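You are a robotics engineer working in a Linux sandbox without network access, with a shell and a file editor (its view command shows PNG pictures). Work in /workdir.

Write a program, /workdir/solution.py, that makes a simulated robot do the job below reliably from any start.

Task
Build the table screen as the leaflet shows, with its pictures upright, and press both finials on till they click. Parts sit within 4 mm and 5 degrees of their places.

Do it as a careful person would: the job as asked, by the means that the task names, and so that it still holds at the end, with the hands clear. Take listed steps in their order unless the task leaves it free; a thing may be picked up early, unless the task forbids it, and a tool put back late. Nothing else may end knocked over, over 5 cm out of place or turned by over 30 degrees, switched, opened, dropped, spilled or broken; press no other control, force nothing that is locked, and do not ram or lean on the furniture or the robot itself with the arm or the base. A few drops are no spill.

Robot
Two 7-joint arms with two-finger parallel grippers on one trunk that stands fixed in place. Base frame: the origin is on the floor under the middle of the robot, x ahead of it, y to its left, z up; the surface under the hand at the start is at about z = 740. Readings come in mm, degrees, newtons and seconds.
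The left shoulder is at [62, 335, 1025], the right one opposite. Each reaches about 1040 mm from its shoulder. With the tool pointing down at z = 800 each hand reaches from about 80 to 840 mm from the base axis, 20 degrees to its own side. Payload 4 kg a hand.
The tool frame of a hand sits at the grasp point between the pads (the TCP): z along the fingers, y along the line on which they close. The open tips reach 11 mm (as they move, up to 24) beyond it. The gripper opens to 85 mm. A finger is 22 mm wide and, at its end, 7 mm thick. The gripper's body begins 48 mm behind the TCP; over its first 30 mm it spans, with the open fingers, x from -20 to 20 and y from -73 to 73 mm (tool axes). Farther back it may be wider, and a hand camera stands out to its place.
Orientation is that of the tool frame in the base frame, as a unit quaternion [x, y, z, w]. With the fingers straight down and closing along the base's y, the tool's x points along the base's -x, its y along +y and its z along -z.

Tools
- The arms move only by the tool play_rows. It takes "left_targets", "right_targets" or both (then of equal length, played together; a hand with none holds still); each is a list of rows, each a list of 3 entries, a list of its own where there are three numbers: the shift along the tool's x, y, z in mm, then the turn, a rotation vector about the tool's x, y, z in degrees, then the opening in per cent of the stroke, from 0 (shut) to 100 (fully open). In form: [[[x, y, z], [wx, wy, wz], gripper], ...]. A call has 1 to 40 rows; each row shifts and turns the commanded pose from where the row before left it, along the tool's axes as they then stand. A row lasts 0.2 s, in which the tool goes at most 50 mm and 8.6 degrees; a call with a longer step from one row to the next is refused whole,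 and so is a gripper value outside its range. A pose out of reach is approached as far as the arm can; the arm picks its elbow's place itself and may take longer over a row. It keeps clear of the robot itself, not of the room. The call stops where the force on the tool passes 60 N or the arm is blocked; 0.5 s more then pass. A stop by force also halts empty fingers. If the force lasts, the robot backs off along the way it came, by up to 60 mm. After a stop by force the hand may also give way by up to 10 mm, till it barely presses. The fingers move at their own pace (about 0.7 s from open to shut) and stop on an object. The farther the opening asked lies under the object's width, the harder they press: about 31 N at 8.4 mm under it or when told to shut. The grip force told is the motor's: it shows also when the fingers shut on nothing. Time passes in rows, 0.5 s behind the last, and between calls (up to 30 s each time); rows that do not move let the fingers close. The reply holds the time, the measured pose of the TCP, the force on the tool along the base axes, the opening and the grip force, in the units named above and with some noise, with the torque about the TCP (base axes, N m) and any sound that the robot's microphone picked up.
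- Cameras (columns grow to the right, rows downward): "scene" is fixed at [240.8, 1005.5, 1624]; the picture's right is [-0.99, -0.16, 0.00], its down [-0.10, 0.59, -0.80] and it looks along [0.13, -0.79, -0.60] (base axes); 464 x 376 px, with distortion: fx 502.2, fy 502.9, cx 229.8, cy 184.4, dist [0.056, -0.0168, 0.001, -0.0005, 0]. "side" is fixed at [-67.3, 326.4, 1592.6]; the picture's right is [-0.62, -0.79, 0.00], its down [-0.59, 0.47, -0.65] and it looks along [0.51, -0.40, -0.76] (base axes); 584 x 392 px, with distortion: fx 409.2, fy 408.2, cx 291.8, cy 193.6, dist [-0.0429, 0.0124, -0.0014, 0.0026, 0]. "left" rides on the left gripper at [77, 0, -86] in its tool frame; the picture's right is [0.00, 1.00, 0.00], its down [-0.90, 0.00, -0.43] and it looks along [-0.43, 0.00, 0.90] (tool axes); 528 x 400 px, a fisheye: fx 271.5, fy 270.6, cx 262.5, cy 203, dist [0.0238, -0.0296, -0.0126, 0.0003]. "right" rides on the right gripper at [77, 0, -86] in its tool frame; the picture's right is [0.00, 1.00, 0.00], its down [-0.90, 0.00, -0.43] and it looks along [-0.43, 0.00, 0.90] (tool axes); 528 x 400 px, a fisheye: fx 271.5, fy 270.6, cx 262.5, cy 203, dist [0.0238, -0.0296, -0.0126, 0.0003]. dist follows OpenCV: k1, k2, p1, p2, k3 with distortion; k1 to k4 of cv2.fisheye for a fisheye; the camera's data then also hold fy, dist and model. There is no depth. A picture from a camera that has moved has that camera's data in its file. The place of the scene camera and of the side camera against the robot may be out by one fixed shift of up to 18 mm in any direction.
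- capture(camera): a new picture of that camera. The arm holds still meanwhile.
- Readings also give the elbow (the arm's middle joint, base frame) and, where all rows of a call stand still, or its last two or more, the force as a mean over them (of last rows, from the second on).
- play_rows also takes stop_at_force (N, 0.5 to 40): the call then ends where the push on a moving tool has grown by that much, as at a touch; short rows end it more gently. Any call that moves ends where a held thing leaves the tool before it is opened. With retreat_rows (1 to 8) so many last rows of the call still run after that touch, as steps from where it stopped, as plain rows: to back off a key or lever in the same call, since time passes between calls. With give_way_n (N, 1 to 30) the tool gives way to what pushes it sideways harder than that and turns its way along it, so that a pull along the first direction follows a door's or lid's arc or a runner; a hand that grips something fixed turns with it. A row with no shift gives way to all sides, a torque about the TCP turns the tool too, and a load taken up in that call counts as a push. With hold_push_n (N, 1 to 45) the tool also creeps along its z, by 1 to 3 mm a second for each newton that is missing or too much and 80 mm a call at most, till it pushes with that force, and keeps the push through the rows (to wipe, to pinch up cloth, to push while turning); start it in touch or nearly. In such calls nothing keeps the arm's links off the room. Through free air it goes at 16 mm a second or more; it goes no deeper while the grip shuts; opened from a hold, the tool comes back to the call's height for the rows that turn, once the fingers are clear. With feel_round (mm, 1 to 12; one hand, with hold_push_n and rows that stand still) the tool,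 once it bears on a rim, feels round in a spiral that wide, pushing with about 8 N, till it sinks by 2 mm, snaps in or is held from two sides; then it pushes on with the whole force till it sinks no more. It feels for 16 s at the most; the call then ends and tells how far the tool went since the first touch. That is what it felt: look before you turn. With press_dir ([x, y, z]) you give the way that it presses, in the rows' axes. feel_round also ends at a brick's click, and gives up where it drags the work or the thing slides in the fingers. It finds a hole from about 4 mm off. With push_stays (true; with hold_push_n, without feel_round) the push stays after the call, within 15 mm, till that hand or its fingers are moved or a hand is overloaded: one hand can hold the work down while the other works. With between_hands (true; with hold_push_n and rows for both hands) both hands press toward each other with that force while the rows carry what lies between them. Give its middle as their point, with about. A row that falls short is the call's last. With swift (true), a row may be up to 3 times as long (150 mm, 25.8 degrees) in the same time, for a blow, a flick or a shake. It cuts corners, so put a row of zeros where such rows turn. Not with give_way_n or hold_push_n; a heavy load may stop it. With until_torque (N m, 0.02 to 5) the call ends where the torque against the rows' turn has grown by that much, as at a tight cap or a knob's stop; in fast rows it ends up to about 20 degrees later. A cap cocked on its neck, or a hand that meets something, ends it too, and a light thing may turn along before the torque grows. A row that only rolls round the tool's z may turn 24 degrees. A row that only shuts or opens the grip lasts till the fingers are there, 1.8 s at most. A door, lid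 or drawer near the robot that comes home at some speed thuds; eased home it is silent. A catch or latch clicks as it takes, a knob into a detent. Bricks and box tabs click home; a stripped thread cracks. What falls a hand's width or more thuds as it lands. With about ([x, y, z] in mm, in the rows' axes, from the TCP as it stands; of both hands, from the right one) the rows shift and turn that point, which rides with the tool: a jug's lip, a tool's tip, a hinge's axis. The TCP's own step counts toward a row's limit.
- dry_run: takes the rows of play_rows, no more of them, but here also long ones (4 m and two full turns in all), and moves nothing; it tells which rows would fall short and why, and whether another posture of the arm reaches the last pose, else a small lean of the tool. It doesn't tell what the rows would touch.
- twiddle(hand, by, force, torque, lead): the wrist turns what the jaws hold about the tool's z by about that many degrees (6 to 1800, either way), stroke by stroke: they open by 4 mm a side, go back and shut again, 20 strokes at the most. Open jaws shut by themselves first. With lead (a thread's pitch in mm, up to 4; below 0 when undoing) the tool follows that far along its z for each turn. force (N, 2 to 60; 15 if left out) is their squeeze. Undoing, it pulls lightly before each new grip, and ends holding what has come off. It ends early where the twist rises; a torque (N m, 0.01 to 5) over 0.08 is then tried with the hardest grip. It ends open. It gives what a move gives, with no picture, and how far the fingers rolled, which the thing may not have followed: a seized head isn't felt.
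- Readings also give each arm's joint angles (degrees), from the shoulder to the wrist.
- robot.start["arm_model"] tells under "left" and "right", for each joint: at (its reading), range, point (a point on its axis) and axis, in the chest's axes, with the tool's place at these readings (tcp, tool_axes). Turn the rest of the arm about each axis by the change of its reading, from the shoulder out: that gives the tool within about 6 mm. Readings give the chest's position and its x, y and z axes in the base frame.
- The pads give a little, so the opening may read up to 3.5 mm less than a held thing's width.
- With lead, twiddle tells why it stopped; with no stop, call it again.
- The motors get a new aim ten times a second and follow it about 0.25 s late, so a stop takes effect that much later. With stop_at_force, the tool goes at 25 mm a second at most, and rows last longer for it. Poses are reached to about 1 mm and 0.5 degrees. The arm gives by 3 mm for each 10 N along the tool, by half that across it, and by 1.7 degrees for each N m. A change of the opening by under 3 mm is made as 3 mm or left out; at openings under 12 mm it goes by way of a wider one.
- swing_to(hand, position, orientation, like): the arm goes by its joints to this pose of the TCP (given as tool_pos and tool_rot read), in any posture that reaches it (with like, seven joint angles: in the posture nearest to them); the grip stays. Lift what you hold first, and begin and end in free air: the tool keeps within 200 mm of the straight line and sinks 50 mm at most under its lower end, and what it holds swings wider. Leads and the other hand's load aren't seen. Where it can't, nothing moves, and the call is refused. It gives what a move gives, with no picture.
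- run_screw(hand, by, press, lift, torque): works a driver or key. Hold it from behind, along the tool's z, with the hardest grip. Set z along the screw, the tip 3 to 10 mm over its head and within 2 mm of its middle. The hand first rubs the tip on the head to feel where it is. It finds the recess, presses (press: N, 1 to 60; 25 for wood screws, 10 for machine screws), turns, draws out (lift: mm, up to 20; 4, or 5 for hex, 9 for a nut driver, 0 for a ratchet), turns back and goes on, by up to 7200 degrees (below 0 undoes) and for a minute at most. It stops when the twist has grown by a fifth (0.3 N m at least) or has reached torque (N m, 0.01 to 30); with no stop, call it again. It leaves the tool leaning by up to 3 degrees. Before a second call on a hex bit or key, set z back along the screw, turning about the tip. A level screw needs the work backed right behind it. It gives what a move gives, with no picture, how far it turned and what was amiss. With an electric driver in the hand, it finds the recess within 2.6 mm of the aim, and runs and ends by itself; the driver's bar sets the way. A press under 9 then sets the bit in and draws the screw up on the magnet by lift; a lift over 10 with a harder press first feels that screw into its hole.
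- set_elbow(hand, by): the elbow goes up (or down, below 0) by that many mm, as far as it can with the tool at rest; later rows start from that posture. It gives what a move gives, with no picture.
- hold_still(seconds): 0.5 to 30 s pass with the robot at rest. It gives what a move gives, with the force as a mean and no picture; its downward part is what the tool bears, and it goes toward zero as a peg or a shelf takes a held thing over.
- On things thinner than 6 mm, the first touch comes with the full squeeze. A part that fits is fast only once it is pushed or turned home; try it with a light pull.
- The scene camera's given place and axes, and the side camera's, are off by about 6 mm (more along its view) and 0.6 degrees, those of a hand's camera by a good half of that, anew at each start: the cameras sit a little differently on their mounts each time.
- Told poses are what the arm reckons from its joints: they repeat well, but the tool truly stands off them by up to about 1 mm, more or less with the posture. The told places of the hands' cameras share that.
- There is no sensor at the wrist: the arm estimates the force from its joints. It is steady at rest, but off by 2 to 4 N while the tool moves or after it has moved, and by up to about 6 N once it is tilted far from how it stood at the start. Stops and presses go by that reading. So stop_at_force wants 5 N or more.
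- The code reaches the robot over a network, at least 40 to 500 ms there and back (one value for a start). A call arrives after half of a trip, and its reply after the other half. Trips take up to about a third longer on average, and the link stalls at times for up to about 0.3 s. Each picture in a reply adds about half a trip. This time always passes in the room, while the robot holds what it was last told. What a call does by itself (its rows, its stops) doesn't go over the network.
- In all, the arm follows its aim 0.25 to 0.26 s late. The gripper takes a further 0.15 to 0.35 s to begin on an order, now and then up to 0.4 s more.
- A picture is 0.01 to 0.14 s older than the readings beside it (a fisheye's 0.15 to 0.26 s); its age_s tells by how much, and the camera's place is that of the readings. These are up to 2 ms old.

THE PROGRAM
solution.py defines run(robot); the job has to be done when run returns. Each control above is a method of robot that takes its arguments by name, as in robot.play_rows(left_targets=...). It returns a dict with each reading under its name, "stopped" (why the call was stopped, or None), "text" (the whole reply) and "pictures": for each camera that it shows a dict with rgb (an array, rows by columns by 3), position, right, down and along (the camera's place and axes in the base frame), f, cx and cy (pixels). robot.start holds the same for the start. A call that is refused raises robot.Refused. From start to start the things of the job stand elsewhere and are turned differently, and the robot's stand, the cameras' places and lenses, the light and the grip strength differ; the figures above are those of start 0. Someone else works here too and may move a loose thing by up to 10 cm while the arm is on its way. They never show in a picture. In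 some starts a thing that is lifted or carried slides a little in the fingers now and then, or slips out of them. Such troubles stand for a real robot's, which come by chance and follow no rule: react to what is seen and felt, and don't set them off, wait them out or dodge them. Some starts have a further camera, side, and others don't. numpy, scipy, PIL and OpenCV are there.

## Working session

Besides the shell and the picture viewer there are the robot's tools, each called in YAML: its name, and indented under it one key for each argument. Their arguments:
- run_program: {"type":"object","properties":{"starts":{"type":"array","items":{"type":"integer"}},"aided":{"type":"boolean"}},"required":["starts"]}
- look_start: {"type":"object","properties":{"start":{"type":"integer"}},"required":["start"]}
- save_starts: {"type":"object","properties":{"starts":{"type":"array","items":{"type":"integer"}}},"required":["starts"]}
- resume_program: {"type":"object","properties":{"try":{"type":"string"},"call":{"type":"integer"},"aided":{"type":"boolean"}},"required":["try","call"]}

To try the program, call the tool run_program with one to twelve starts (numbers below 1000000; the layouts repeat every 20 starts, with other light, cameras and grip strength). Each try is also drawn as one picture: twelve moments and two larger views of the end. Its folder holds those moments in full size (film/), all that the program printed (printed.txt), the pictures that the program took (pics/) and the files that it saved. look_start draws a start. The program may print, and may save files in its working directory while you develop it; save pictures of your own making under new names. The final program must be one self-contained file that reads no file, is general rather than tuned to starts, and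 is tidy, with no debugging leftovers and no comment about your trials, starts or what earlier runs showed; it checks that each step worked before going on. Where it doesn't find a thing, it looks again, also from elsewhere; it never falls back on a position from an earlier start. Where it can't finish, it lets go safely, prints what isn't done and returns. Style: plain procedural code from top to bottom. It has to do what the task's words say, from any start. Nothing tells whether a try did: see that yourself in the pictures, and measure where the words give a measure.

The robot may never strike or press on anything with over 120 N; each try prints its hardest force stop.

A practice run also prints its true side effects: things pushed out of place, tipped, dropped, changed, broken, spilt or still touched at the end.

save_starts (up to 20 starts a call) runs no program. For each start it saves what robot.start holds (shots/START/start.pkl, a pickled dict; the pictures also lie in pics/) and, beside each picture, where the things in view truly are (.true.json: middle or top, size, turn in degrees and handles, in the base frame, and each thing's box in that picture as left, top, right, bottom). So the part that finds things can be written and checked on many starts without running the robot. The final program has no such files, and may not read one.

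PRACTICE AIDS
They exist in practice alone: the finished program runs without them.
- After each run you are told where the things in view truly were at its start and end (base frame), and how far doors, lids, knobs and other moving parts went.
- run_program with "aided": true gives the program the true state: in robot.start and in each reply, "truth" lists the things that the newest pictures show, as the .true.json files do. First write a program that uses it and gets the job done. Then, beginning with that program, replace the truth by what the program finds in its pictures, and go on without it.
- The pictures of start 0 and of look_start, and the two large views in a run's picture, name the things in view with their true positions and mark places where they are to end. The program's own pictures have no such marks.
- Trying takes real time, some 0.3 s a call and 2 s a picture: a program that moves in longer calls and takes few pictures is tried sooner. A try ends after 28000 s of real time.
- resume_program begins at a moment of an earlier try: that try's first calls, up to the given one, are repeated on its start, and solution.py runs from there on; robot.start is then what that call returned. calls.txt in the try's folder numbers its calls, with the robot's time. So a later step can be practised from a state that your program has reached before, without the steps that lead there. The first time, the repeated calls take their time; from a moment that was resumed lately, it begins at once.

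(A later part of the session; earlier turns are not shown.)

View /workdir/v/a.png

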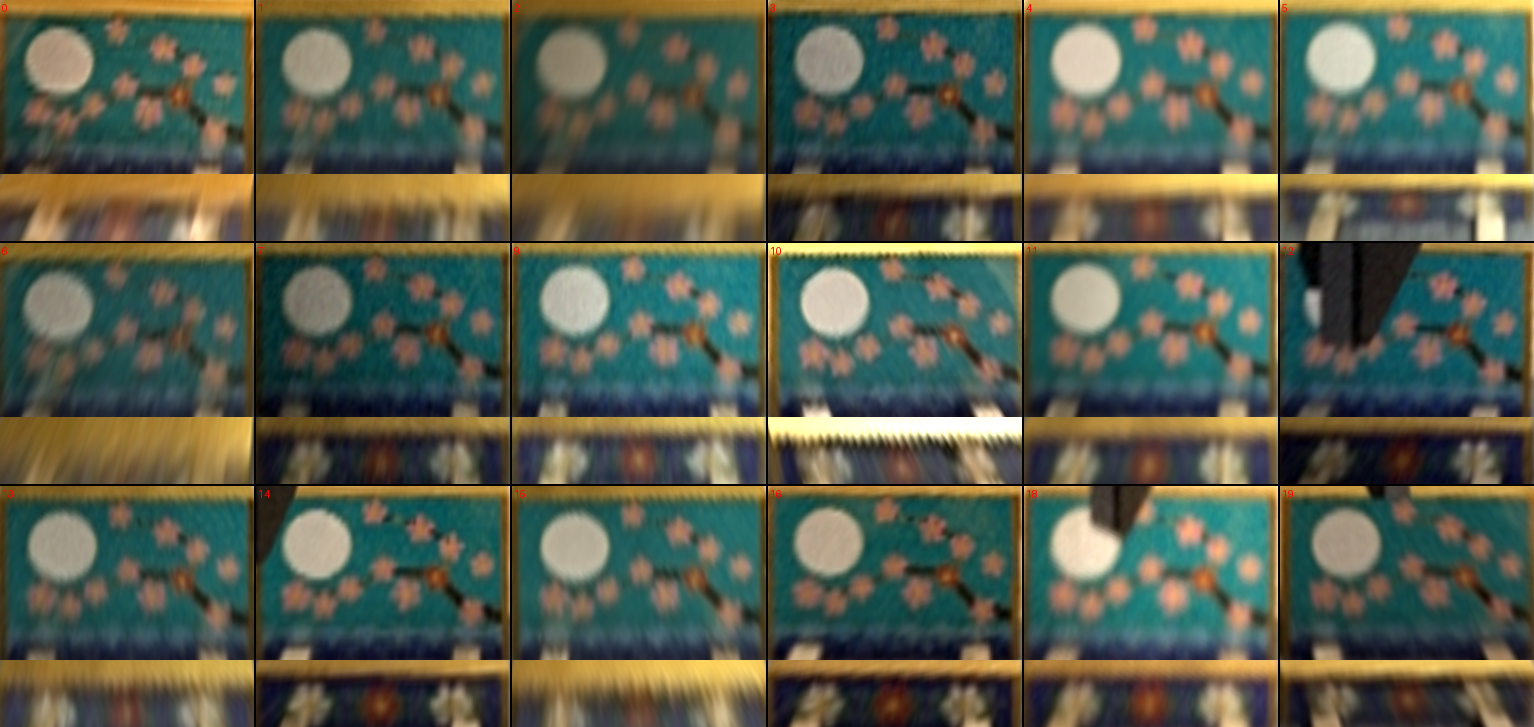

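```bash
cd /workdir; sed -i 's/def rundir(s,lo=8,hi=12)/def rundir(s,lo=8,hi=10)/' tools/dbg.py; python3 - <<'E'
p='src/c_motion.py'; s=open(p).read()
def sub(a,b,new):
    global s
    i=s.index(a); j=s.index(b,i) if b else len(s); s=s[:i]+new+s[j:]
sub("def reachable(","def hand_at(",'''def strain(hand, poses, others):
    """How awkward it is for the arm to go through these poses; infinite if it cannot."""
    joints = next(postures(hand, poses, others), None)
    return np.inf if joints is None else abs(joints[2]) / 25 + max(0, abs(joints[4]) - 80) / 8


def reachable(hand, poses, others):
    return strain(hand, poses, others) < np.inf


''')
sub("def after_move(","def move(",'''def after_move(hand, reply):
    arm = arms[hand]
    take_readings(reply)
    sounds.extend(line for line in reply["text"].splitlines() if line.startswith("heard"))
    distance, angle = gap(arm["aim"], arm["pose"])
    if reply["stopped"] or distance > 4 or angle > 2:
        arm["aim"] = arm["pose"]
    item = arm["held"]
    if item:
        item["pose"] = where(hand) @ arm["grip"]
        if arm["width"] < 1.5:
            arm["held"], scene[:] = None, things_about(item)
            raise Trouble(f"the {item['kind']} slipped out of the {hand} hand")
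    return reply


''')
s=s.replace("scene = []\n","scene = []\nsounds = []\n")
sub("def go(","def set_opening(",'''def go(robot, hand, goal, pace=30.0, **options):
    """A straight move that has to arrive."""
    if max(gap(aimed(hand), goal)) < 0.05:
        return
    reply = move(robot, hand, goal, pace, **options)
    if not reply["stopped"] and 3 < gap(where(hand), goal)[0] < 30:
        reply = move(robot, hand, goal, 3, **options)
    if gap(where(hand), goal)[0] > 5:
        raise Trouble(f"the {hand} hand did not arrive: {reply['stopped'] or 'out of reach'}")


''')
sub("def line_is_clear(","def park(",'''def slide(hand, joints, first, second, others, margin):
    """The joint angles after a straight move between two poses, or None if the way is not free."""
    poses, limits = line(first, second, int(gap(first, second)[0] / 25) + 1), arms[hand]["range"]
    for pose in poses:
        before, joints = joints, solve(hand, pose, joints)
        if joints is None or abs(joints - before).max() > 40 or (joints < limits[:, 0] + 2).any() or (
                joints > limits[:, 1] - 2).any():
            return None
    return joints if clearance_along(hand, poses, others) >= margin else None


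def climb(hand, pose, joints, heights, others, margin):
    """The pose and the joint angles at each height; they stay as they are where the way up ends."""
    stages, free = [], True
    for height in heights:
        higher = shift(z=height - pose[2, 3]) @ pose
        if free and height > pose[2, 3]:
            angles = slide(hand, joints, pose, higher, others, margin)
            free = angles is not None
            pose, joints = (higher, angles) if free else (pose, joints)
        yield pose, joints


def ways_to(hand, goal, then):
    """Clear ways to a pose, one for each final posture that suits the poses to follow: back along the
    fingers if need be, up no higher than needed, a swing, down."""
    arm, others = arms[hand], obstacles(hand)
    margins = [min(15, clearance_along(hand, [pose], others) - 2) for pose in (aimed(hand), goal)]
    if margins[1] < 0 or clearance_along(hand, [goal, *then], arm_parts(OTHER[hand])) < 15:
        return
    ends = sorted(postures(hand, [goal, *then], others),
                  key=lambda joints: abs(joints - arm["joints"]).sum() + 1.5 * abs(joints[2]) + abs(joints[4]))[:4]
    for back, end in product((0, 60, 120), ends):
        start = aimed(hand) @ shift(z=-back)
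        joints = slide(hand, arm["joints"], aimed(hand), start, others, margins[0]) if back else arm["joints"]
        heights = np.arange(min(start[2, 3], goal[2, 3]), 1250, 35) if joints is not None else []
        for (top, first), (above, second) in zip(climb(hand, start, joints, heights, others, margins[0]),
                                                 climb(hand, goal, end, heights, others, margins[1])):
            if comfortable(hand, second, others, 3) and swing_is_clear(hand, first, second, others):
                yield start, top, first, second, above
                break


def travel(robot, hand, goal, then=()):
    """Goes to a pose if there is a clear way. Tells whether it went."""
    for refusals in range(3):
        way = next(islice(ways_to(hand, goal, then), refusals, None), None)
        if way is None:
            break
        start, top, first, second, above = way
        go(robot, hand, start)
        go(robot, hand, top)
        try:
            swing(robot, hand, first, second, above)
        except robot.Refused:
            continue
        go(robot, hand, goal)
        return True
    return False


''')
s=s.replace("    stages, free = [], True\n","    free = True\n")
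open(p,'w').write(s)
p='src/a_shapes.py'; s=open(p).read()
s=s.replace("from functools import lru_cache\n","from functools import lru_cache\nfrom itertools import islice, product\n")
open(p,'w').write(s)

p='src/d_finding.py'; s=open(p).read()
sub("def survey(","def recognise(",'''def survey(robot, lean=0):
    """Looks the table over with the free hands and finds all things anew; with a part in hand, the base alone."""
    wall, views = of_kind("wall")[0], []
    for hand in HANDS:
        if where(hand)[2, 3] < 1030 or arms[hand]["held"]:
            park(robot, hand)
    unseen = thing("unseen things", shift(z=TABLE))
    scene.append(unseen)
    try:
        for hand, side in (("left", 1), ("right", -1)):
            if arms[hand]["held"]:
                continue
            set_opening(robot, hand, 85.0)
            for x, y, yaw in ((470, 130, 0), (470, 430, 0), (520, 110, 180), (520, 420, 180)):
                y = max(side * y, wall["pose"][1, 3] + 170)
                poses = [tool_at(x + lean, y, 1060, yaw + side * (lean + extra)) for extra in (0, 25, 50)]
                reach(robot, hand, next((pose for pose in poses if reachable(hand, [pose], scene)), poses[0]))
                views += look(robot, hand)
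    finally:
        scene[:] = things_about(unseen)
    if holder() is None:
        recognise(views)
    elif not find_base(views, WHOLE_TABLE):
        raise Trouble("the base is not to be seen")


''')
s=s.replace('''    for kind in ("post", "plum panel", "narrow panel", "brace", "top rail", "middle rail", "finial"):
        count''','''    slots += [(kind, the_base()["pose"] @ seat) for kind, seat in SEATS[len(seated()):][:not first_time]]
    for kind in ("post", "plum panel", "narrow panel", "brace", "top rail", "middle rail", "finial"):
        count''')
s=s.replace('''def seated():''','''def holder():
    return next((hand for hand in HANDS if arms[hand]["held"]), None)


def seated():''')
open(p,'w').write(s)
E
cat > src/e_grasping.py <<'E'


# ---------------------------------------------------------------- taking hold

X, Y, Z = np.eye(3)
LEANS = (0, 8, -8, 16, -16, 30, -30)
WIDE_LEANS = (0, 15, -15, 30, -30)
# Places to hold each part: a point in it, the line on which the fingers close, the ways they may come from,
# the width there, how far the fingertips pass the point, and how the hand may lean about the closing line.
HOLDS = {
    "brace": [((-6, 0, 36), Y, [-Z], 10, (12,), LEANS + (60, -60, 90)), ((-3, 0, 32), X, [Y, -Y], 30, (3,), (0,))],
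    "post": [((0, 0, 146), line, [-Z], 20, (14,), LEANS) for line in (X, Y)]
    + [((0, 0, z), line, [way, -way], 20, (7, 4), WIDE_LEANS) for z in (100, 60) for line, way in ((X, Y), (Y, X))],
    "narrow panel": [((0, 0, 34), Y, [-Z], 6, (5,), LEANS)] + [((x, 0, 20), Z, [Y, -Y], 40, (1.5,), (0,)) for x in (45, -45)],
    "middle rail": [((x, 0, 7), Y, [-Z], 16.5, (4.5, 2.5), LEANS) for x in (0, 15, -15, 35, -35, 55, -55)]
    + [((x, 0, 7), Z, [Y, -Y], 14, (6,), (0,)) for x in (48, -48)],
    "plum panel": [((x, 0, 90), Y, [-Z], 6, (14,), LEANS) for x in (0, 45, -45)],
    "top rail": [((x, 0, 6), Y, [-Z], 22, (3.5, 1.5), LEANS) for x in (0, 25, -25, 55, -55)]
    + [((x, 0, 6), Z, [Y, -Y], 12, (7, 3), WIDE_LEANS[:3]) for x in (64, -64, 85, -85)],
    "finial": [((0, 0, z), Y, [X], 18, (7, 5), WIDE_LEANS) for z in (14.5, 18, 12.5)] + [((0, 0, 12), Y, [-Z], 18, (9,), (0,))],
}
# A finial that lies against something is pinched lengthwise or askew, only to be laid down where there is room.
ROUGH_HOLDS = {"finial": [(14.5 * Z + aside * np.cross(X, line), line, [X], 30, (7, 5), (0,))
                          for aside in (0, 4, -4, 7, -7)
                          for line in [carry(turn(x=angle), Z) for angle in (0, 15, -15, 30, -30, 45, -45, 60, -60)]]}
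STAND_OFF = 65.0


@lru_cache(maxsize=None)
def grasps(kind):
    """All the ways to hold a part, the best first: the tool's pose in the part, and the width held."""
    found = []
    for rank, (point, closing, ways, width, bites, leans) in enumerate(HOLDS[kind] + ROUGH_HOLDS.get(kind, [])):
        for way, lean, bite, side in product(ways, leans, bites, SIDES):
            along = carry(turn(*closing * lean), way)
            pose = frame(point + along * (bite - tip_reach(width)), along, side * closing)
            if clearance(hand_at(pose, width + 12), [thing(kind, np.eye(4))]) > 2:
                cost = 3 * rank + (leans.index(lean) + 1) // 2 + bites.index(bite) + 0.5 * (pose[2, 0] < -0.5)
                found.append({"cost": cost, "pose": pose, "width": width, "point": np.array(point, float),
                              "rough": rank >= len(HOLDS[kind])})
    return sorted(found, key=lambda grasp: grasp["cost"])


def present_grasp(hand):
    return {"pose": inverse(arms[hand]["grip"]), "width": arms[hand]["width"], "rough": False}


def grasp_pose(item, grasp):
    """The tool's pose for a grasp of a part as it lies, with the fingers closing on a level line."""
    pose = item["pose"] @ grasp["pose"]
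    point, closing = carry(item["pose"], grasp["point"]), pose[:3, 1]
    if abs(closing[2]) > 0.4:
        return pose
    levelling = turn(*np.degrees(np.cross(closing, unit(closing * [1, 1, 0]))))
    return shift(*point) @ levelling @ shift(*-point) @ pose


def way_in(pose):
    return [pose @ shift(z=-back) for back in (0, 12, 25, 45, STAND_OFF)]


def room_to_take(hand, item, grasp):
    """The opening with which the hand can get at a part in this way and how awkward that is, or None."""
    pose, others = grasp_pose(item, grasp), things_about(item)
    if pose[2, 2] > -0.5 or clearance(hand_at(pose, grasp["width"]), others) < 0.8:
        return None
    for spare in (16, 10, 6):
        if all(clearance(hand_at(one, grasp["width"] + spare), others) > 1.2 for one in way_in(pose)):
            effort = strain(hand, [way_in(pose)[-1], pose, shift(z=STAND_OFF) @ pose], others)
            return (grasp["width"] + spare, effort + (16 - spare) / 4) if effort < np.inf else None
    return None


def around(item, margin):
    return [(value - margin, value + margin) for value in middle_of(item)[:2]]


def end_for_end(item):
    """The change of pose that turns a part over about its own middle."""
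    middle = item["shape"]["middle"]
    return shift(*middle) @ turn(x=180) @ shift(*-middle)


def look_closely(robot, hand, item):
    """Finds a loose part anew from where the hand is. Tells how far it is from where it was supposed to be."""
    views, kind, supposed = look(robot, hand), item["kind"], item["pose"]
    scene[:] = things_about(item)
    found = best_match(kind, views, [supposed])
    if not found or found["share"] < SURE_MATCH or kind in ("finial", "middle rail"):
        guesses = [supposed] + search(kind, views, around(item, 30 if found and kind == "finial" else 160), 5)
        guesses += [pose @ end_for_end(item) for pose in guesses[:3] if kind == "finial" and pose[2, 2] < 0.5]
        found = best_match(kind, views, guesses)
    scene.append(item)
    if not found:
        raise Trouble(f"the {kind} is no longer where it was")
    item["pose"] = likest(found, supposed) if kind != "finial" else found["pose"]
    return gap(*(pose @ shift(*item["shape"]["middle"]) for pose in (supposed, item["pose"])))


def let_go(robot, hand, opening=None):
    """Opens a little and draws back along the fingers."""
    arm = arms[hand]
    arm["held"] = None
    set_opening(robot, hand, opening or min(85.0, arm["width"] + 12))
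    move(robot, hand, aimed(hand) @ shift(z=-STAND_OFF), 10)


def close_on(robot, hand, item, grasp, pose):
    """Goes in, shuts the fingers and checks the width that they hold."""
    arm, opening = arms[hand], arms[hand]["opening"]
    try:
        go(robot, hand, pose @ shift(z=-20), 8, stop_at_force=10)
        go(robot, hand, pose, 3, stop_at_force=8)
        set_opening(robot, hand, 0)
        if not -(14 if grasp["rough"] else 3.5) < arm["width"] - grasp["width"] < 2.5:
            raise Trouble(f"the {hand} hand holds {arm['width']:.0f} mm, which is not the {item['kind']}")
    except Trouble:
        let_go(robot, hand, opening)
        raise
    arm["held"], arm["grip"] = item, inverse(grasp["pose"])


def pick_up(robot, item, choose):
    """Takes a part with the hand and the grasp that choose() gives, chosen anew if it lies otherwise than thought."""
    for _ in range(5):
        hand, grasp, opening = choose()
        pose = grasp_pose(item, grasp)
        set_opening(robot, hand, opening)
        reach(robot, hand, way_in(pose)[-1], [pose, shift(z=STAND_OFF) @ pose])
        distance, angle = look_closely(robot, hand, item)
        if distance > 15 and item["kind"] not in ("finial", "top rail", "middle rail"):
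            raise Trouble(f"the {item['kind']} has been moved")
        room = distance < 8 and angle < 15 and room_to_take(hand, item, grasp)
        if room:
            pose = grasp_pose(item, grasp)
            if room[0] < opening:
                set_opening(robot, hand, room[0])
            go(robot, hand, pose @ shift(z=10 - STAND_OFF), 10)
            close_on(robot, hand, item, grasp, pose)
            if move(robot, hand, shift(z=40) @ pose, 5, stop_at_force=20)["stopped"]:
                let_go(robot, hand)
                raise Trouble(f"the {item['kind']} does not come free")
            return hand, grasp
    raise Trouble(f"the {item['kind']} could not be made out")


def places_to_lay(hand):
    """Poses, the nearest first, in which the hand, pointing down, rests its part on a level spot with room around."""
    arm, others = arms[hand], things_about(arms[hand]["held"])
    spots = grid(np.arange(400, 660, 30), np.arange(-480, 500, 30), TABLE).reshape(-1, 3)
    for spot in spots[np.argsort(np.linalg.norm(spots - where(hand)[:3, 3], axis=1))]:
        for yaw in (0, 90, 180, -90):
            tool = tool_at(*spot, heading(-where(hand)[:3, 0]) + yaw)
            corners = carry(tool @ arm["grip"], arm["held"]["shape"]["points"][::4])
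            ground = (corners[:, None] + grid((-30, 0, 30), (-30, 0, 30), 0).reshape(-1, 3)).reshape(-1, 3)
            ground[:, 2], eye = TABLE, spot + 1e5 * UP
            heights = eye[2] - cast(eye, unit(ground - eye), others)[0]
            pose = shift(z=heights.max() + 0.3 - corners[:, 2].min()) @ tool
            if np.ptp(heights) < 1 and heights.max() < TABLE + BOARD + 1 and clearance(
                    hand_at(pose, arm["width"] + 12), others) > 0.5 and reachable(hand, way_in(pose)[::-4], others):
                yield pose


def lay_down(robot, hand, suits):
    """Lays the held part down, if possible at a place that suits."""
    item, grip = arms[hand]["held"], arms[hand]["grip"]
    held_at = item["pose"]
    places = list(islice(places_to_lay(hand), 40))
    if not places:
        raise Trouble(f"there is no room to lay the {item['kind']} down")
    for pose in places + places[:1]:
        item["pose"] = pose @ grip
        if suits():
            break
    item["pose"] = held_at
    reach(robot, hand, shift(z=45) @ pose, [pose])
    move(robot, hand, pose, 3, stop_at_force=8)
    let_go(robot, hand)
E
python3 - <<'E'
p='/workdir/src/f_building.py'; s=open(p).read()
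def sub(a,b,new):
    global s
    i=s.index(a); j=s.index(b,i) if b else len(s); s=s[:i]+new+s[j:]
sub("def ways_to_seat(","def watching_poses(",'''def way_to_seat(hand, item, seat, grasp):
    """Of the seat's like poses, the one in which this hand best puts the part in; the drop that is left
    and how awkward it all is. None if the hand cannot do it."""
    kind, others, base, ways = item["kind"], things_about(item), the_base()["pose"], []
    side = 1 if hand == "left" else -1
    seats = [] if grasp["rough"] else [seat @ same for same in ALIKE.get(kind, [turn()])]
    for way in sorted(seats, key=lambda one: (base @ one @ grasp["pose"])[:3, 2] @ [-0.5, side, 0]):
        pose = base @ way @ grasp["pose"]
        if len(ways) == 3 or pose[2, 2] > 0.3 or clearance(hand_at(way_in(pose)[-1], grasp["width"] + 12), others) < 3:
            continue
        drop = lowest_lift(kind, pose, grasp["width"], others)
        if drop is not None:
            effort = strain(hand, [shift(z=LIFTS[kind][0]) @ pose, *way_in(shift(z=drop) @ pose)[::4]], others)
            ways += [(way, drop, effort + drop / 4)] if effort < np.inf else []
    return min(ways, key=lambda way: way[2], default=None)


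def takeovers(giver, item, seat, hold):
    """The grasps in which the other hand could take a part from this hold and then seat it."""
    def apart(first, second):
        return min(depth_in(a, carry(b["pose"], b["shape"]["points"])).min() for a, b in ((first, second), (second, first))) > 2.5

    giving = hand_at(hold["pose"], hold["width"] + 12)
    for grasp in [] if hold["rough"] else grasps(item["kind"]):
        taking = hand_at(grasp["pose"], grasp["width"] + 12)
        if (not grasp["rough"] and apart(hand_at(hold["pose"], hold["width"]), hand_at(grasp["pose"], grasp["width"]))
                and all(apart(giving, dict(taking, pose=pose)) for pose in way_in(grasp["pose"]))
                and all(apart(taking, dict(giving, pose=pose)) for pose in way_in(hold["pose"])[1:])
                and way_to_seat(OTHER[giver], item, seat, grasp)):
            yield grasp


def ways_to_take(item):
    hands = HANDS if middle_of(item)[1] > 0 else HANDS[::-1]
    return [(grasp["cost"] + extra, hand, grasp) for extra, hand in zip((0, 4), hands) for grasp in grasps(item["kind"])]


def direct_grasp(item, seat):
    """The best (hand, grasp, opening) for taking a part and seating it without a change of hold, or None."""
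    best, least = None, np.inf
    for cost, hand, grasp in ways_to_take(item):
        room = cost < least and not grasp["rough"] and room_to_take(hand, item, grasp)
        way = room and cost + room[1] < least and way_to_seat(hand, item, seat, grasp)
        if way and cost + room[1] + way[2] < least:
            best, least = (hand, grasp, room[0]), cost + room[1] + way[2]
    return best


def choose_grasp(item, seat):
    """A direct grasp; else one from which the other hand can take over; else any that is good for moving the part."""
    choice = direct_grasp(item, seat)
    if choice:
        return choice
    rooms = [(cost, hand, grasp, room_to_take(hand, item, grasp)) for cost, hand, grasp in ways_to_take(item)]
    choices = [(hand, grasp, room[0]) for cost, hand, grasp, room in sorted(
        (one for one in rooms if one[3]), key=lambda one: one[0] + 3 * one[3][1])]
    upright = [choice for choice in choices if grasp_pose(item, choice[1])[2, 2] < -0.98]
    choice = next((choice for choice in choices[:8] if next(takeovers(choice[0], item, seat, choice[1]), None)), None)
    if not choice and not upright:
        raise Trouble(f"there is no way to take the {item['kind']}")
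    return choice or upright[0]


''')
sub("def line_up(","def height_left(",'''def measure_in_hand(robot, hand, item):
    """Learns how the part truly sits in the fingers. Tells whether that is much as it was supposed to."""
    arm, supposed = arms[hand], arms[hand]["grip"]
    slides = [shift(z=down) @ turn(y=angle) for down in (0, 8, 16) for angle in (0, 10, -10, 22, -22)]
    if item["kind"] == "finial":
        slides.insert(1, supposed @ end_for_end(item) @ inverse(supposed))
    if measure(robot, hand, item, IN_THE_FINGERS, slides) < 0.3:
        item["pose"] = where(hand) @ supposed
        raise Trouble(f"the {item['kind']} cannot be made out in the hand")
    arm["grip"] = inverse(where(hand)) @ item["pose"]
    distance, angle = gap(inverse(supposed), inverse(arm["grip"]))
    return distance < 7 and angle < 7


def line_up(robot, hand, item, seat, lift):
    """Holds the part over its seat and corrects the hand till the pictures show it there."""
    for _ in range(4):
        if not measure_in_hand(robot, hand, item):
            raise Trouble(f"the {item['kind']} has slid in the fingers")
        across, _, angle = misfit(item, shift(z=lift) @ the_base()["pose"] @ seat)
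        if across > 20:
            raise Trouble("the base has been moved")
        go(robot, hand, tool_over(hand, seat, lift), 4, stop_at_force=10)
        if across < 2.5 and angle < (5 if item["kind"] == "finial" else 2):
            return
    raise Trouble(f"the {item['kind']} does not line up")


''')
sub("def press_till_click(",None,'''def press_till_click(robot, hand, item, seat):
    for _ in range(3):
        if not any("snap" in sound or "click" in sound for sound in sounds):
            move(robot, hand, tool_over(hand, seat, -7), 0.7, stop_at_force=35)
        if any("snap" in sound or "click" in sound for sound in sounds):
            return
        measure_in_hand(robot, hand, item)
        if height_left(item, seat) < 1:
            return
    raise Trouble("the finial does not click")


def sits_in(item, seat):
    across, up, angle = misfit(dict(item, pose=likest(item, the_base()["pose"] @ seat)), the_base()["pose"] @ seat)
    return across < 3 and -6 < up < 2.5 and angle < 4


def seat_part(robot, hand, item, seat, drop):
    """Takes the held part to its seat, puts it in, lets go and looks whether it sits."""
    kind = item["kind"]
    coming = way_in(tool_over(hand, seat, drop))[::4]
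    reach(robot, hand, tool_over(hand, seat, LIFTS[kind][0]), coming)
    meeting = shift(z=LIFTS[kind][-1] + (50 if kind == "post" else 5)) @ the_base()["pose"] @ seat
    watch(robot, OTHER[hand], item, meeting[:3, 3], coming)
    sounds.clear()
    try:
        if not lower(robot, hand, item, seat, drop):
            raise Trouble(f"the {kind} catches on its way in")
        if kind == "finial":
            press_till_click(robot, hand, item, seat)
    except Trouble:
        if arms[hand]["held"] and height_left(item, seat) < LIFTS[kind][0]:
            move(robot, hand, shift(z=LIFTS[kind][0] - height_left(item, seat)) @ aimed(hand), 5, stop_at_force=15)
        raise
    let_go(robot, hand)
    item["pose"] = the_base()["pose"] @ seat
    if kind != "finial":
        share = measure(robot, hand, item, np.array([1.5, 1.5, 3, 1.5, 1.5, 1.5]), [shift(z=-up) for up in (0, 8, 16, 24)])
        if share < 0.25 or not sits_in(item, seat):
            raise Trouble(f"the {kind} does not sit in its place")
    item["seat"], item["pose"] = seat, the_base()["pose"] @ seat


def meeting_poses(giver, item, grasp):
    """Poses of a held part at which both hands can hold it, leaning in from their own sides."""
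    taker, hold, others = OTHER[giver], inverse(arms[giver]["grip"]), things_about(item)
    own, new = hold[:3, 2], grasp["pose"][:3, 2]
    between = frame((hold[:3, 3] + grasp["pose"][:3, 3]) / 2, own + new, own - new)
    for z, y, x, yaw, lean in product((860, 950, 1060), (0, 130, -130, 250, -250), (520, 440, 600), (0, 30, -30), (0, 25)):
        pose = shift(x, y, z) @ turn(z=yaw) @ turn(y=-lean) @ frame((0, 0, 0), -Z, Y if giver == "right" else -Y) @ inverse(between)
        giving, taking = (way_in(pose @ one)[::4] for one in (hold, grasp["pose"]))
        if clearance(dict(item, pose=pose), others) < 30 or min(clearance(hand_at(one, 50), others) for one in giving + taking) < 30:
            continue
        joints = next(postures(giver, giving, others), None)
        if joints is not None and strain(giver, giving, others) + strain(taker, taking, others + limbs(giver, joints)) < 5:
            yield pose


def hand_over(robot, giver, item, seat):
    """Passes the part to the other hand in a grasp that is good for seating it. Tells whether there was one."""
    taker = OTHER[giver]
    for grasp in islice(takeovers(giver, item, seat, present_grasp(giver)), 6):
        pose = next(meeting_poses(giver, item, grasp), None)
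        if pose is None:
            continue
        giving = way_in(pose @ inverse(arms[giver]["grip"]))[::4]
        reach(robot, giver, giving[0], giving[1:])
        set_opening(robot, taker, grasp["width"] + 12)
        for back in (2 * STAND_OFF, 3 * STAND_OFF, None):
            if back is None:
                raise Trouble(f"the {taker} hand cannot get at the {item['kind']}")
            if travel(robot, taker, item["pose"] @ grasp["pose"] @ shift(z=-back), within=[item["pose"] @ grasp["pose"]]):
                break
        for back in (STAND_OFF, STAND_OFF - 20):
            go(robot, taker, item["pose"] @ grasp["pose"] @ shift(z=-back), 10, stop_at_force=10)
            views = look(robot, taker, giver)
            if fit(views, [item], scene + [view["gripper"] for view in views], [
                    ([item], where(giver) @ shift(z=14), IN_THE_FINGERS * [1, 2, 1, 3, 1, 3]),
                    (views[1:], None, [0.8, 0.8, 0.8, 0.08, 0.08, 0.08])])[0] < 0.3:
                raise Trouble(f"the {item['kind']} cannot be made out in the hand")
            arms[giver]["grip"] = inverse(where(giver)) @ item["pose"]
        close_on(robot, taker, item, grasp, item["pose"] @ grasp["pose"])
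        let_go(robot, giver)
        go(robot, giver, aimed(giver) @ shift(z=-50), 15)
        return True
    return False


def fit_part(robot, kind, seat):
    """Gets a part of this kind into a hand that can seat it, and seats it."""
    for _ in range(5):
        if holder():
            hand = holder()
            item, grasp = arms[hand]["held"], present_grasp(hand)
        else:
            loose = [item for item in of_kind(kind) if "seat" not in item]
            if not loose:
                raise Trouble(f"no {kind} is to be seen")
            for item in loose:
                if kind != "finial" and sits_in(item, seat):
                    item["seat"] = inverse(the_base()["pose"]) @ likest(item, the_base()["pose"] @ seat)
                    return
            loose.sort(key=lambda item: -middle_of(item)[2] if len(loose) > 1 and depth_in(the_base(), middle_of(item)[None])[0] < 0 else 0)
            item = next((item for item in loose if direct_grasp(item, seat)), loose[0])
            hand, grasp = pick_up(robot, item, lambda: choose_grasp(item, seat))
        way = way_to_seat(hand, item, seat, grasp)
        if way:
            seat_part(robot, hand, item, *way[:2])
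            return
        if grasp["rough"] or not hand_over(robot, hand, item, seat):
            lay_down(robot, hand, lambda: direct_grasp(item, seat))
    raise Trouble(f"no hand can bring the {kind} to its seat")


def build(robot):
    """Works through the leaflet; after a mishap it looks afresh and goes on from what it sees."""
    mishaps = 0
    while len(seated()) < len(SEATS) and mishaps < 8:
        kind, seat = SEATS[len(seated())]
        try:
            if not of_kind("base") or (mishaps and (holder() is None or mishaps % 3 == 0)):
                survey(robot, (0, 0, 25, -25)[mishaps % 4])
            fit_part(robot, kind, seat)
            mishaps = 0
        except (Trouble, robot.Refused) as trouble:
            print(f"Trying again: {trouble}")
            mishaps += 1


def finish(robot):
    """Leaves both hands empty and clear of the work."""
    for hand in HANDS:
        try:
            if arms[hand]["held"]:
                lay_down(robot, hand, lambda: True)
            park(robot, hand)
        except (Trouble, robot.Refused) as trouble:
            print(f"While clearing away: {trouble}")


def run(robot):
    set_up_arms(robot.start)
    views = [make_view(robot.start["pictures"][hand], hand, where(hand), arms[hand]["width"]) for hand in HANDS]
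    for view in views:
        learn_table_looks(view)
    scene[:] = [thing("table", shift(z=TABLE)), thing("mast", shift(z=TABLE)), find_wall(views[1])]
    build(robot)
    finish(robot)
    missing = [kind for kind, _ in SEATS[len(seated()):]]
    print(f"Not done: {', '.join(missing)}" if missing else "The screen is built.")
''')
s=s.replace('''            loose.sort(key=lambda item: -middle_of(item)[2] if len(loose) > 1 and depth_in(the_base(), middle_of(item)[None])[0] < 0 else 0)
            item = next((item for item in loose if direct_grasp(item, seat)), loose[0])
''','''            in_the_way = [item for item in loose if clearance(item, [the_base()] + seated()) < 10]
            item = next((item for item in in_the_way or loose if direct_grasp(item, seat)), (in_the_way or loose)[0])
''')
s=s.replace('''        for back in (2 * STAND_OFF, 3 * STAND_OFF, None):
            if back is None:
                raise Trouble(f"the {taker} hand cannot get at the {item['kind']}")
            if travel(robot, taker, item["pose"] @ grasp["pose"] @ shift(z=-back), within=[item["pose"] @ grasp["pose"]]):
                break
''','''        taking = item["pose"] @ grasp["pose"]
        if not travel(robot, taker, taking @ shift(z=-1.6 * STAND_OFF), [taking]):
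            park(robot, taker)
            if not travel(robot, taker, taking @ shift(z=-1.6 * STAND_OFF), [taking]):
                raise Trouble(f"the {taker} hand cannot get at the {item['kind']}")
''')
s=s.replace("clearance_along(hand, [pose], others) > 15 and reachable(hand, [pose], others)","clearance_along(hand, [pose], others) > 20 and strain(hand, [pose], others) < (\n                    9 if second_try else 3)")
open(p,'w').write(s)
p='/workdir/src/c_motion.py'; s=open(p).read()
s=s.replace('''    if margins[1] < 0 or clearance_along(hand, [goal, *then], arm_parts(OTHER[hand])) < 15:
''','''    if margins[1] < 0 or clearance_along(hand, [goal, *then * (not arms[OTHER[hand]]["held"])], arm_parts(OTHER[hand])) < 15:
''').replace("then=()","then=[]")
s=s.replace("then=[]","then=()").replace('''[goal, *then * (not arms[OTHER[hand]]["held"])]''','''[goal, *(() if arms[OTHER[hand]]["held"] else then)]''')
open(p,'w').write(s)
p='/workdir/tools/mock.py'; s=open(p).read()
s=s.replace('''    for t in L[0][2]['truth']+[t for e in L[1:] if isinstance(e[2],dict) for t in e[2].get('truth',[])]:''','''    for t in L[0][2]['truth']+[t for e in L[1:] if isinstance(e[2],dict) for t in e[2].get('truth',[])]:''')
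s=s.replace("    m.recognise=rec;","    m.fit=lambda *a,**k:[1]; m.recognise=rec;").replace("'text':'click'","'text':'heard: snap'")
s=s.replace("def seat_part(robot,hand,item,seat):","def seat_part(robot,hand,item,seat,drop):").replace("sp(robot,hand,item,seat)","sp(robot,hand,item,seat,drop)")
s=s.replace("    m.seat_part=seat_part\n","""    m.seat_part=seat_part
    for nm in('hand_over','lay_down'):
        def w(*a,f=getattr(m,nm),nm=nm): o=f(*a); info.append(nm.upper()+str(o or '')); return o
        setattr(m,nm,w)
""")
s=s.replace("startswith(('   seated','click'))","startswith(('The screen',))")
open(p,'w').write(s)
E
timeout 578 tools/mockall.sh 0 4 6 7 12 17 10 13 11 14
```

```text
     Trying again: the right hand has no clear way
     Trying again: the right hand has no clear way
     Trying again: the right hand has no clear way
Traceback (most recent call last):
  File "/workdir/tools/mock.py", line 66, in <module>
    for s in map(int,sys.argv[1:]): trial(s)
                                    ~~~~~^^^
  File "/workdir/tools/mock.py", line 62, in trial
    try: m.run(r); res='ok'
         ~~~~~^^^
  File "/tmp/sol_src.py", line 1615, in run
    build(robot)
    ~~~~~^^^^^^^
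  File "/tmp/sol_src.py", line 1590, in build
    survey(robot, (0, 0, 25, -25)[mishaps % 4])
    ~~~~~~^^^^^^^^^^^^^^^^^^^^^^^^^^^^^^^^^^^^^
  File "/tmp/sol_src.py", line 1039, in survey
    elif not find_base(views, WHOLE_TABLE):
             ~~~~~~~~~^^^^^^^^^^^^^^^^^^^^
  File "/tmp/sol_src.py", line 993, in find_base
    guesses = [likest(thing("base", pose), old["pose"]) for pose in search("base", views, area, 2)]
                                                                    ~~~~~~^^^^^^^^^^^^^^^^^^^^^^^^
  File "/tmp/sol_src.py", line 900, in search
    score = score + cv2.filter2D(evidence(level), -1, kernel, borderType=cv2.BORDER_CONSTANT)
                                 ~~~~~~~~^^^^^^^
  File "/tmp/sol_src.py", line 888, in evidence
    return (total / weight).astype(np.float32)
           ^^^^^^^^^^^^^^^^^^^^^^^
AttributeError: 'float' object has no attribute 'astype'
0 ok cpu 48 sim 630 calls 240 swings 55 bra:r0/2 bra:r0/2 bra:r0/2 bra:r0/2 pos:r0/3 pos:r0/2 nar:l8/3 mid:l8/2 plu:l0/2 top:l0/2 fin:r90/4 LAY_DOWN fin:r90/3
6 ok cpu 64 sim 703 calls 251 swings 58 bra:r0/2 bra:r0/2 bra:r0/3 bra:r0/2 pos:r0/2 pos:r0/3 nar:l8/3 mid:l8/2 plu:l0/2 top:l8/2 LAY_DOWN fin:r90/3 LAY_DOWN fin:r75/3
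     Trying again: the right hand finds no place to watch from
     Trying again: the right hand finds no place to watch from
     Trying again: the right hand finds no place to watch from
Traceback (most recent call last):
  File "/workdir/tools/mock.py", line 66, in <module>
    for s in map(int,sys.argv[1:]): trial(s)
                                    ~~~~~^^^
  File "/workdir/tools/mock.py", line 62, in trial
    try: m.run(r); res='ok'
         ~~~~~^^^
  File "/tmp/sol_src.py", line 1615, in run
    build(robot)
    ~~~~~^^^^^^^
  File "/tmp/sol_src.py", line 1590, in build
    survey(robot, (0, 0, 25, -25)[mishaps % 4])
    ~~~~~~^^^^^^^^^^^^^^^^^^^^^^^^^^^^^^^^^^^^^
  File "/tmp/sol_src.py", line 1039, in survey
    elif not find_base(views, WHOLE_TABLE):
             ~~~~~~~~~^^^^^^^^^^^^^^^^^^^^
  File "/tmp/sol_src.py", line 993, in find_base
    guesses = [likest(thing("base", pose), old["pose"]) for pose in search("base", views, area, 2)]
                                                                    ~~~~~~^^^^^^^^^^^^^^^^^^^^^^^^
  File "/tmp/sol_src.py", line 900, in search
    score = score + cv2.filter2D(evidence(level), -1, kernel, borderType=cv2.BORDER_CONSTANT)
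                                 ~~~~~~~~^^^^^^^
  File "/tmp/sol_src.py", line 888, in evidence
    return (total / weight).astype(np.float32)
           ^^^^^^^^^^^^^^^^^^^^^^^
AttributeError: 'float' object has no attribute 'astype'
12 ok cpu 82 sim 730 calls 260 swings 63 bra:r0/2 bra:r8/3 bra:r0/2 bra:r0/3 pos:r0/2 pos:r0/2 nar:l8/3 mid:l8/5 plu:l0/2 HAND_OVERTrue top:r0/3 fin:r75/3 LAY_DOWN fin:r90/3
17 ok cpu 80 sim 697 calls 244 swings 57 bra:r0/2 bra:r0/2 bra:r0/2 bra:r0/2 pos:r0/2 pos:r0/2 nar:l8/3 mid:l8/3 plu:l0/2 HAND_OVERTrue top:r0/2 fin:r90/3 fin:r90/3
10 ok cpu 57 sim 641 calls 239 swings 59 bra:r0/2 bra:r0/2 bra:r0/2 bra:r0/2 pos:r0/3 pos:r0/2 nar:l8/3 mid:l8/2 plu:l0/2 top:l0/3 fin:r90/4 fin:r90/4
13 ok cpu 70 sim 685 calls 246 swings 60 bra:r0/2 bra:r0/3 bra:r0/2 bra:r0/2 pos:r0/2 pos:r0/2 nar:l8/4 mid:l8/2 plu:l0/2 top:l8/5 fin:r75/4 LAY_DOWN fin:r90/4
11 ok cpu 59 sim 647 calls 248 swings 65 bra:r0/2 bra:r0/3 bra:r0/3 bra:r0/2 pos:r0/4 pos:r0/3 nar:l8/2 mid:l8/3 plu:l0/5 top:l0/2 fin:r90/4 LAY_DOWN fin:r90/4
14 ok cpu 60 sim 667 calls 251 swings 61 bra:r0/2 bra:r0/3 bra:r0/3 bra:r0/3 pos:r0/3 pos:r8/5 nar:l8/3 mid:l8/2 plu:l0/2 top:l0/2 fin:r90/3 LAY_DOWN fin:r90/4
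```

```bash
cd /workdir; sed -i 's/m.fit=lambda \*a,\*\*k:\[1\];/m.fit=lambda *a,**k:[1]; m.find_base=lambda *a:True;/' tools/mock.py
python3 - <<'E'
p='/workdir/tools/mock.py'; s=open(p).read()
s=s.replace("    t=time.time()\n    try: m.run(r)","""    if os.environ.get('FIRST'):
        def pr(*a):
            if str(a[0]).startswith('Trying'): raise KeyboardInterrupt(a[0])
        m.print=pr
    t=time.time()
    try: m.run(r)""").replace("except m.Trouble as e","except (m.Trouble,KeyboardInterrupt) as e")
open(p,'w').write(s)
E
cat > /tmp/d2.py <<'E'
import sys; sys.path.insert(0,'/workdir/tools'); sys.path.insert(0,'/tmp')
from d3 import *
from plan import plot
ims=[]
for s in sys.argv[1:]:
    m,r=trial(int(s)); print([m.arms[h]['joints'] for h in m.HANDS])
    ims.append(plot(m,[m.hand_at(m.last[-1][1],20)] if m.last else [],k=.55))
    if m.last: explain(m,*m.last[-1])
pack(ims,width=1900)
E
FIRST=1 python3 /tmp/d2.py 4 7
```

```text
4 Trying again: the right hand has no clear way cpu 47 sim 541 calls 203 swings 44 bra:r0/2 bra:r0/2 bra:r0/2 bra:r0/2 pos:r16/3 pos:r0/2 nar:l8/3 mid:l8/2 plu:l0/2 top:l0/3
[array([-22.23,  11.82,   0.  ,  83.14,  -0.01,  85.04, 102.25]), array([-22.28,  11.79,   0.  ,  83.18,  -0.01,  85.03, 102.26])]
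right goal [480.74 191.09 994.5 ] z [ 0.89 -0.45  0.  ] margins [np.float64(59.8), np.float64(23.9)] 7.901634343410251 q [-22.28  11.79   0.    83.18  -0.01  85.03 102.26]
[]
994 [np.float64(59.8), np.float64(23.9)] [-22.28  11.79   0.    83.18  -0.01  85.03 102.26] 
1054 [np.float64(59.8), np.float64(16.0)] [-22.28  11.79   0.    83.18  -0.01  85.03 102.26] 
1114 [np.float64(59.8), np.float64(2.9)] [-22.28  11.62   0.    80.74  -0.01  87.63 102.26] 
1174 [np.float64(59.8), np.float64(-9.4)] [-22.28  12.13   0.    69.14  -0.01  98.72 102.26] 
1234 [np.float64(59.8), np.float64(-5.3)] [-22.28  14.5    0.    54.67  -0.01 110.83 102.26] 
7 Trying again: the right hand finds no place to watch from cpu 39 sim 407 calls 149 swings 35 bra:r0/2 bra:r0/3 bra:r0/2 bra:r0/3 pos:r0/2 pos:r0/2 nar:l8/3
[array([43.96, 34.85,  0.  , 66.84,  0.  , 78.3 , 19.07]), array([-22.32,  11.79,   0.  ,  83.2 ,  -0.  ,  85.02, 102.29])]
right goal [ 326.9     9.67 1039.44] z [ 0.74 -0.25 -0.63] margins [60.0, np.float64(28.5)] 28.50390883730364 q [-22.32  11.79   0.    83.2   -0.    85.02 102.29]
[[  84.44   22.23    0.    102.55   50.75   77.42  161.81]
 [  84.44   22.23    0.    102.55 -129.25  -77.42  -18.19]
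 [  66.47   24.57  -25.    101.87   57.15   85.36  155.92]
 [  66.47   24.57  -25.    101.87 -122.85  -85.36  -24.08]
 [  50.73   31.1   -50.    101.34   64.44   96.44  149.59]
 [  50.73   31.1   -50.    101.34 -115.56  -96.44  -30.41]]
1039 [60.0, np.float64(28.5)] [-22.32  11.79   0.    83.2   -0.    85.02 102.29]     True [ 68.1   -1.9   -8.71 -26.48]
1099 [60.0, np.float64(24.3)] [-22.32  11.79   0.    83.2   -0.    85.02 102.29]     True [ 67.45 -26.01 -20.16 -13.41]
1159 [60.0, np.float64(14.3)] [-22.32  11.85   0.    72.27  -0.    95.88 102.29]     False [ 71.   -26.51 -17.1    0.57]
1219 [60.0, np.float64(-18.1)] [-22.32  13.68   0.    58.69  -0.   107.63 102.29]     False [ 75.6  -27.19  -5.01  14.11]
```

View /workdir/v/a.png

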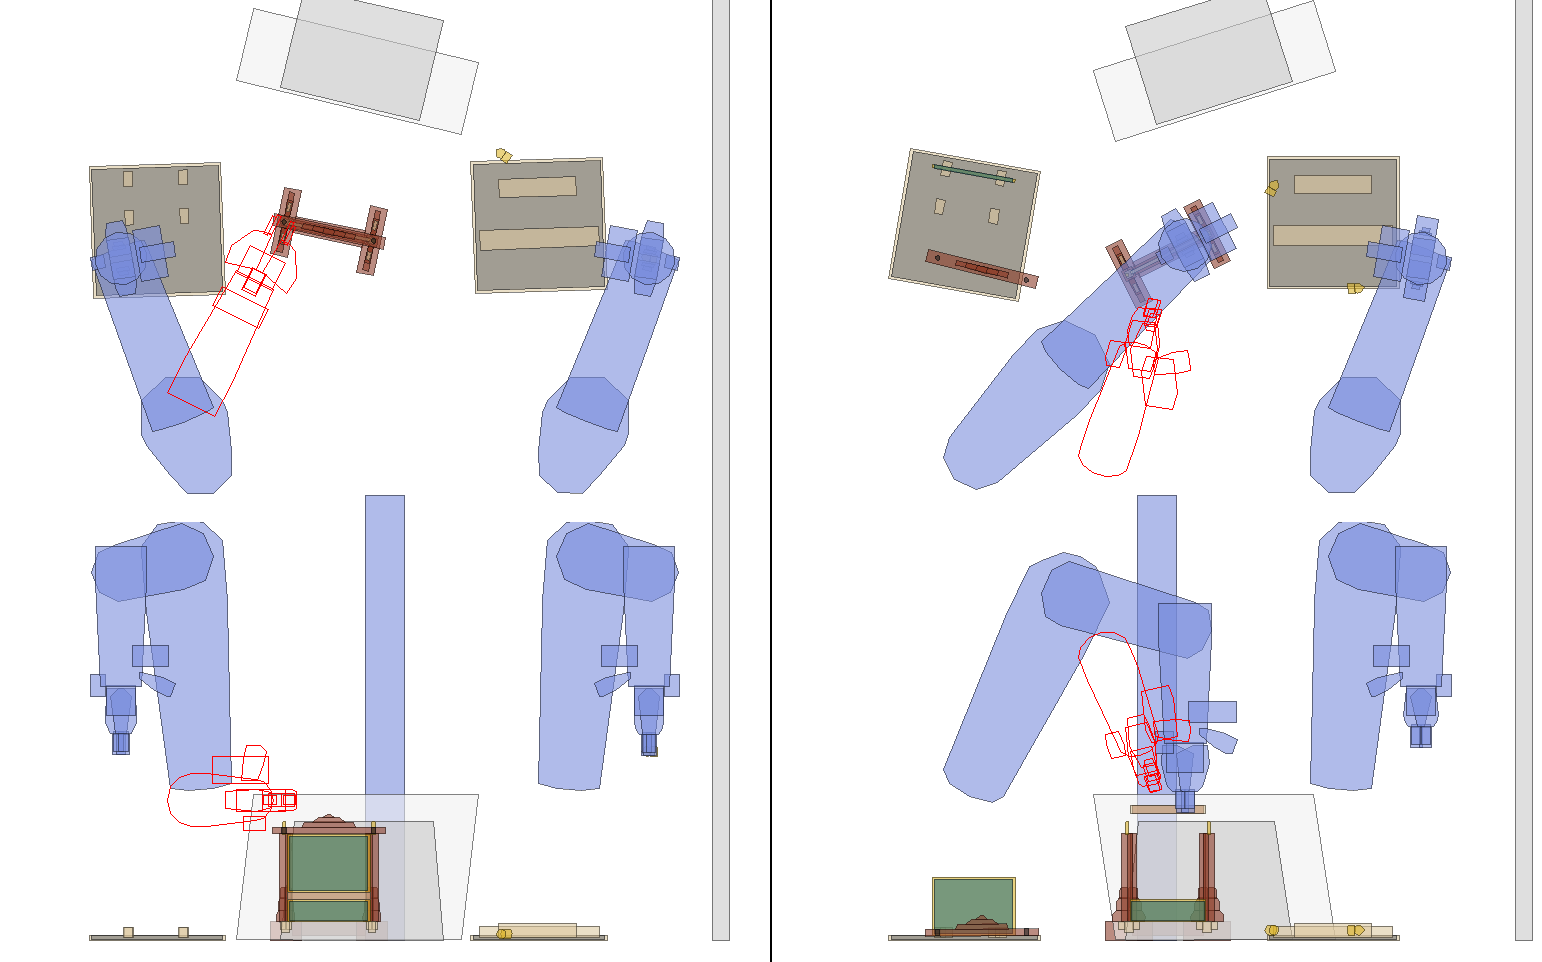

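```bash
cd /workdir; python3 - <<'E'
p='src/c_motion.py'; s=open(p).read()
s=s.replace('''    joints = next(postures(hand, poses, others), None)
    return np.inf if joints is None else abs(joints[2]) / 25 + max(0, abs(joints[4]) - 80) / 8
''','''    joints = next(postures(hand, poses, others), None)
    crossing = max(0, -SIDE[hand] * wrist_at(poses[0])[1] - 100)
    return np.inf if joints is None else abs(joints[2]) / 25 + max(0, abs(joints[4]) - 80) / 8 + crossing / 60
''')
s=s.replace('''    wrist = poses[0][:3, 3] - 310 * poses[0][:3, 2] - arm["points"][1]
    if not 245 < np.linalg.norm(wrist) < 725:
        return
''','''    wrist = wrist_at(poses[0]) - arm["points"][1]
    if not 245 < np.linalg.norm(wrist) < 725 or any(
            np.linalg.norm((wrist_at(pose) - arms[OTHER[hand]]["points"][1])[:2]) < 270 for pose in poses):
        return
''')
s=s.replace('''        wrist = pose[:3, 3] - 310 * pose[:3, 2] - (tool[:3, 3] - 310 * tool[:3, 2])
        error = np.r_[wrist, 100 * spin]
''','''        error = np.r_[wrist_at(pose) - wrist_at(tool), 100 * spin]
''').replace("tool[:3, 3] - 310 * tool[:3, 2] - points","wrist_at(tool) - points")
s=s.replace('''def set_up_arms(''','''def wrist_at(tool):
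    return tool[:3, 3] - 310 * tool[:3, 2]


def set_up_arms(''')
s=s.replace('''    side = 1 if hand == "left" else -1
    for x, y, z in ((430, 480, 1100), (400, 350, 1100), (300, 380, 1050), (520, 330, 1180), (500, 200, 1180)):
        for yaw in (100, 180, 0):
            pose = tool_at(x, side * y, z, side * yaw)
''','''    for x, y, z in ((430, 480, 1100), (400, 350, 1100), (300, 380, 1050), (330, 620, 1100), (520, 330, 1180), (500, 200, 1180)):
        for yaw in (100, 180, 0):
            pose = tool_at(x, SIDE[hand] * y, z, SIDE[hand] * yaw)
''')
open(p,'w').write(s)
p='src/a_shapes.py'; s=open(p).read()
s=s.replace('UP = np','SIDE = {"left": 1, "right": -1}\nUP = np'); open(p,'w').write(s)
p='src/f_building.py'; s=open(p).read()
s=s.replace('''    side = 1 if hand == "left" else -1
''','').replace("[-0.5, side, 0]","[-0.5, SIDE[hand], 0]")
s=s.replace('''np.linalg.norm(pose[:3, 3] - 310 * pose[:3, 2] - arms[hand]["points"][1] - [250, 0, 0])''','''np.linalg.norm(wrist_at(pose) - arms[hand]["points"][1] - [250, 0, 0])''')
i=s.index("    for second_try in (False, True):\n        tried = 0"); j=s.index("def measure(robot")
s=s[:i]+'''    for most_hidden, most_strain in ((0.25, 3), (0.25, 9), (0.5, 9)):
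        tried = 0
        for pose in watching_poses(hand, point, where(holder)[:3, 1]):
            if tried == 6 or SIDE[hand] * (wrist_at(pose) - wrist_at(where(holder)))[1] < 40:
                continue
            eye = (pose @ inverse(arms[hand]["fingers"]))[:3, 3]
            hidden = cast(eye, unit(points - eye), blockers)[0] < np.linalg.norm(points - eye, axis=1) - 12
            if hidden.mean() < most_hidden and clearance_along(hand, [pose], others) > 20 and strain(
                    hand, [pose], others) < most_strain:
                if travel(robot, hand, pose):
                    return
                tried += 1
        park(robot, hand)
    raise Trouble(f"the {hand} hand finds no place to watch from")


'''+s[j:]
s=s.replace("for distance in (200, 250):","for distance in (200, 250, 310):")
open(p,'w').write(s)
E
timeout 578 tools/mockall.sh 4 7 1 2 3 5 8 9 15 16 18 19
```

```text
4 ok cpu 70 sim 668 calls 253 swings 61 bra:r0/2 bra:r0/2 bra:r0/2 bra:r0/2 pos:r16/3 pos:r0/2 nar:l8/3 mid:l8/2 plu:l0/2 top:l0/5 fin:r75/3 LAY_DOWN fin:r90/4
1 ok cpu 110 sim 592 calls 215 swings 53 bra:r0/3 bra:r0/2 bra:r0/2 bra:r0/2 pos:r0/3 pos:r0/2 nar:l8/3 mid:l8/2 plu:l0/2 top:l8/2 fin:l90/3 fin:r90/3
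2 ok cpu 52 sim 614 calls 227 swings 55 bra:r0/2 bra:r0/2 bra:r0/2 bra:r0/2 pos:r0/2 pos:r0/2 nar:l8/3 mid:l8/3 plu:l0/2 top:l0/2 fin:r90/4 fin:r90/4
3 ok cpu 39 sim 577 calls 225 swings 56 bra:r0/2 bra:r0/2 bra:r0/3 bra:r0/3 pos:r0/2 pos:r0/3 nar:l8/3 mid:l8/2 plu:l0/2 top:l0/2 fin:r90/4 fin:r90/4
5 ok cpu 52 sim 630 calls 230 swings 62 bra:r0/2 bra:r0/3 bra:r0/4 bra:r0/3 pos:r0/3 pos:r0/3 nar:l8/3 mid:l8/3 plu:l0/2 top:l0/2 fin:r90/5 fin:r90/3
8 ok cpu 47 sim 681 calls 239 swings 65 bra:r0/2 bra:r0/3 bra:r0/4 bra:r0/2 pos:r0/2 pos:r0/5 nar:l8/3 mid:l8/3 plu:l0/3 top:l0/2 fin:r90/4 fin:r90/4
9 ok cpu 52 sim 650 calls 237 swings 58 bra:r0/2 bra:r0/2 bra:r0/2 bra:r0/2 pos:r0/3 pos:r0/2 nar:l8/3 mid:l8/3 plu:l0/3 top:l0/4 fin:r90/3 fin:r90/3
15 ok cpu 128 sim 702 calls 249 swings 61 bra:r0/2 bra:r0/2 bra:r0/2 bra:r0/2 pos:r0/2 pos:r0/2 nar:l8/3 mid:l0/3 plu:l0/3 top:l8/5 fin:l90/3 LAY_DOWN fin:r90/4
```

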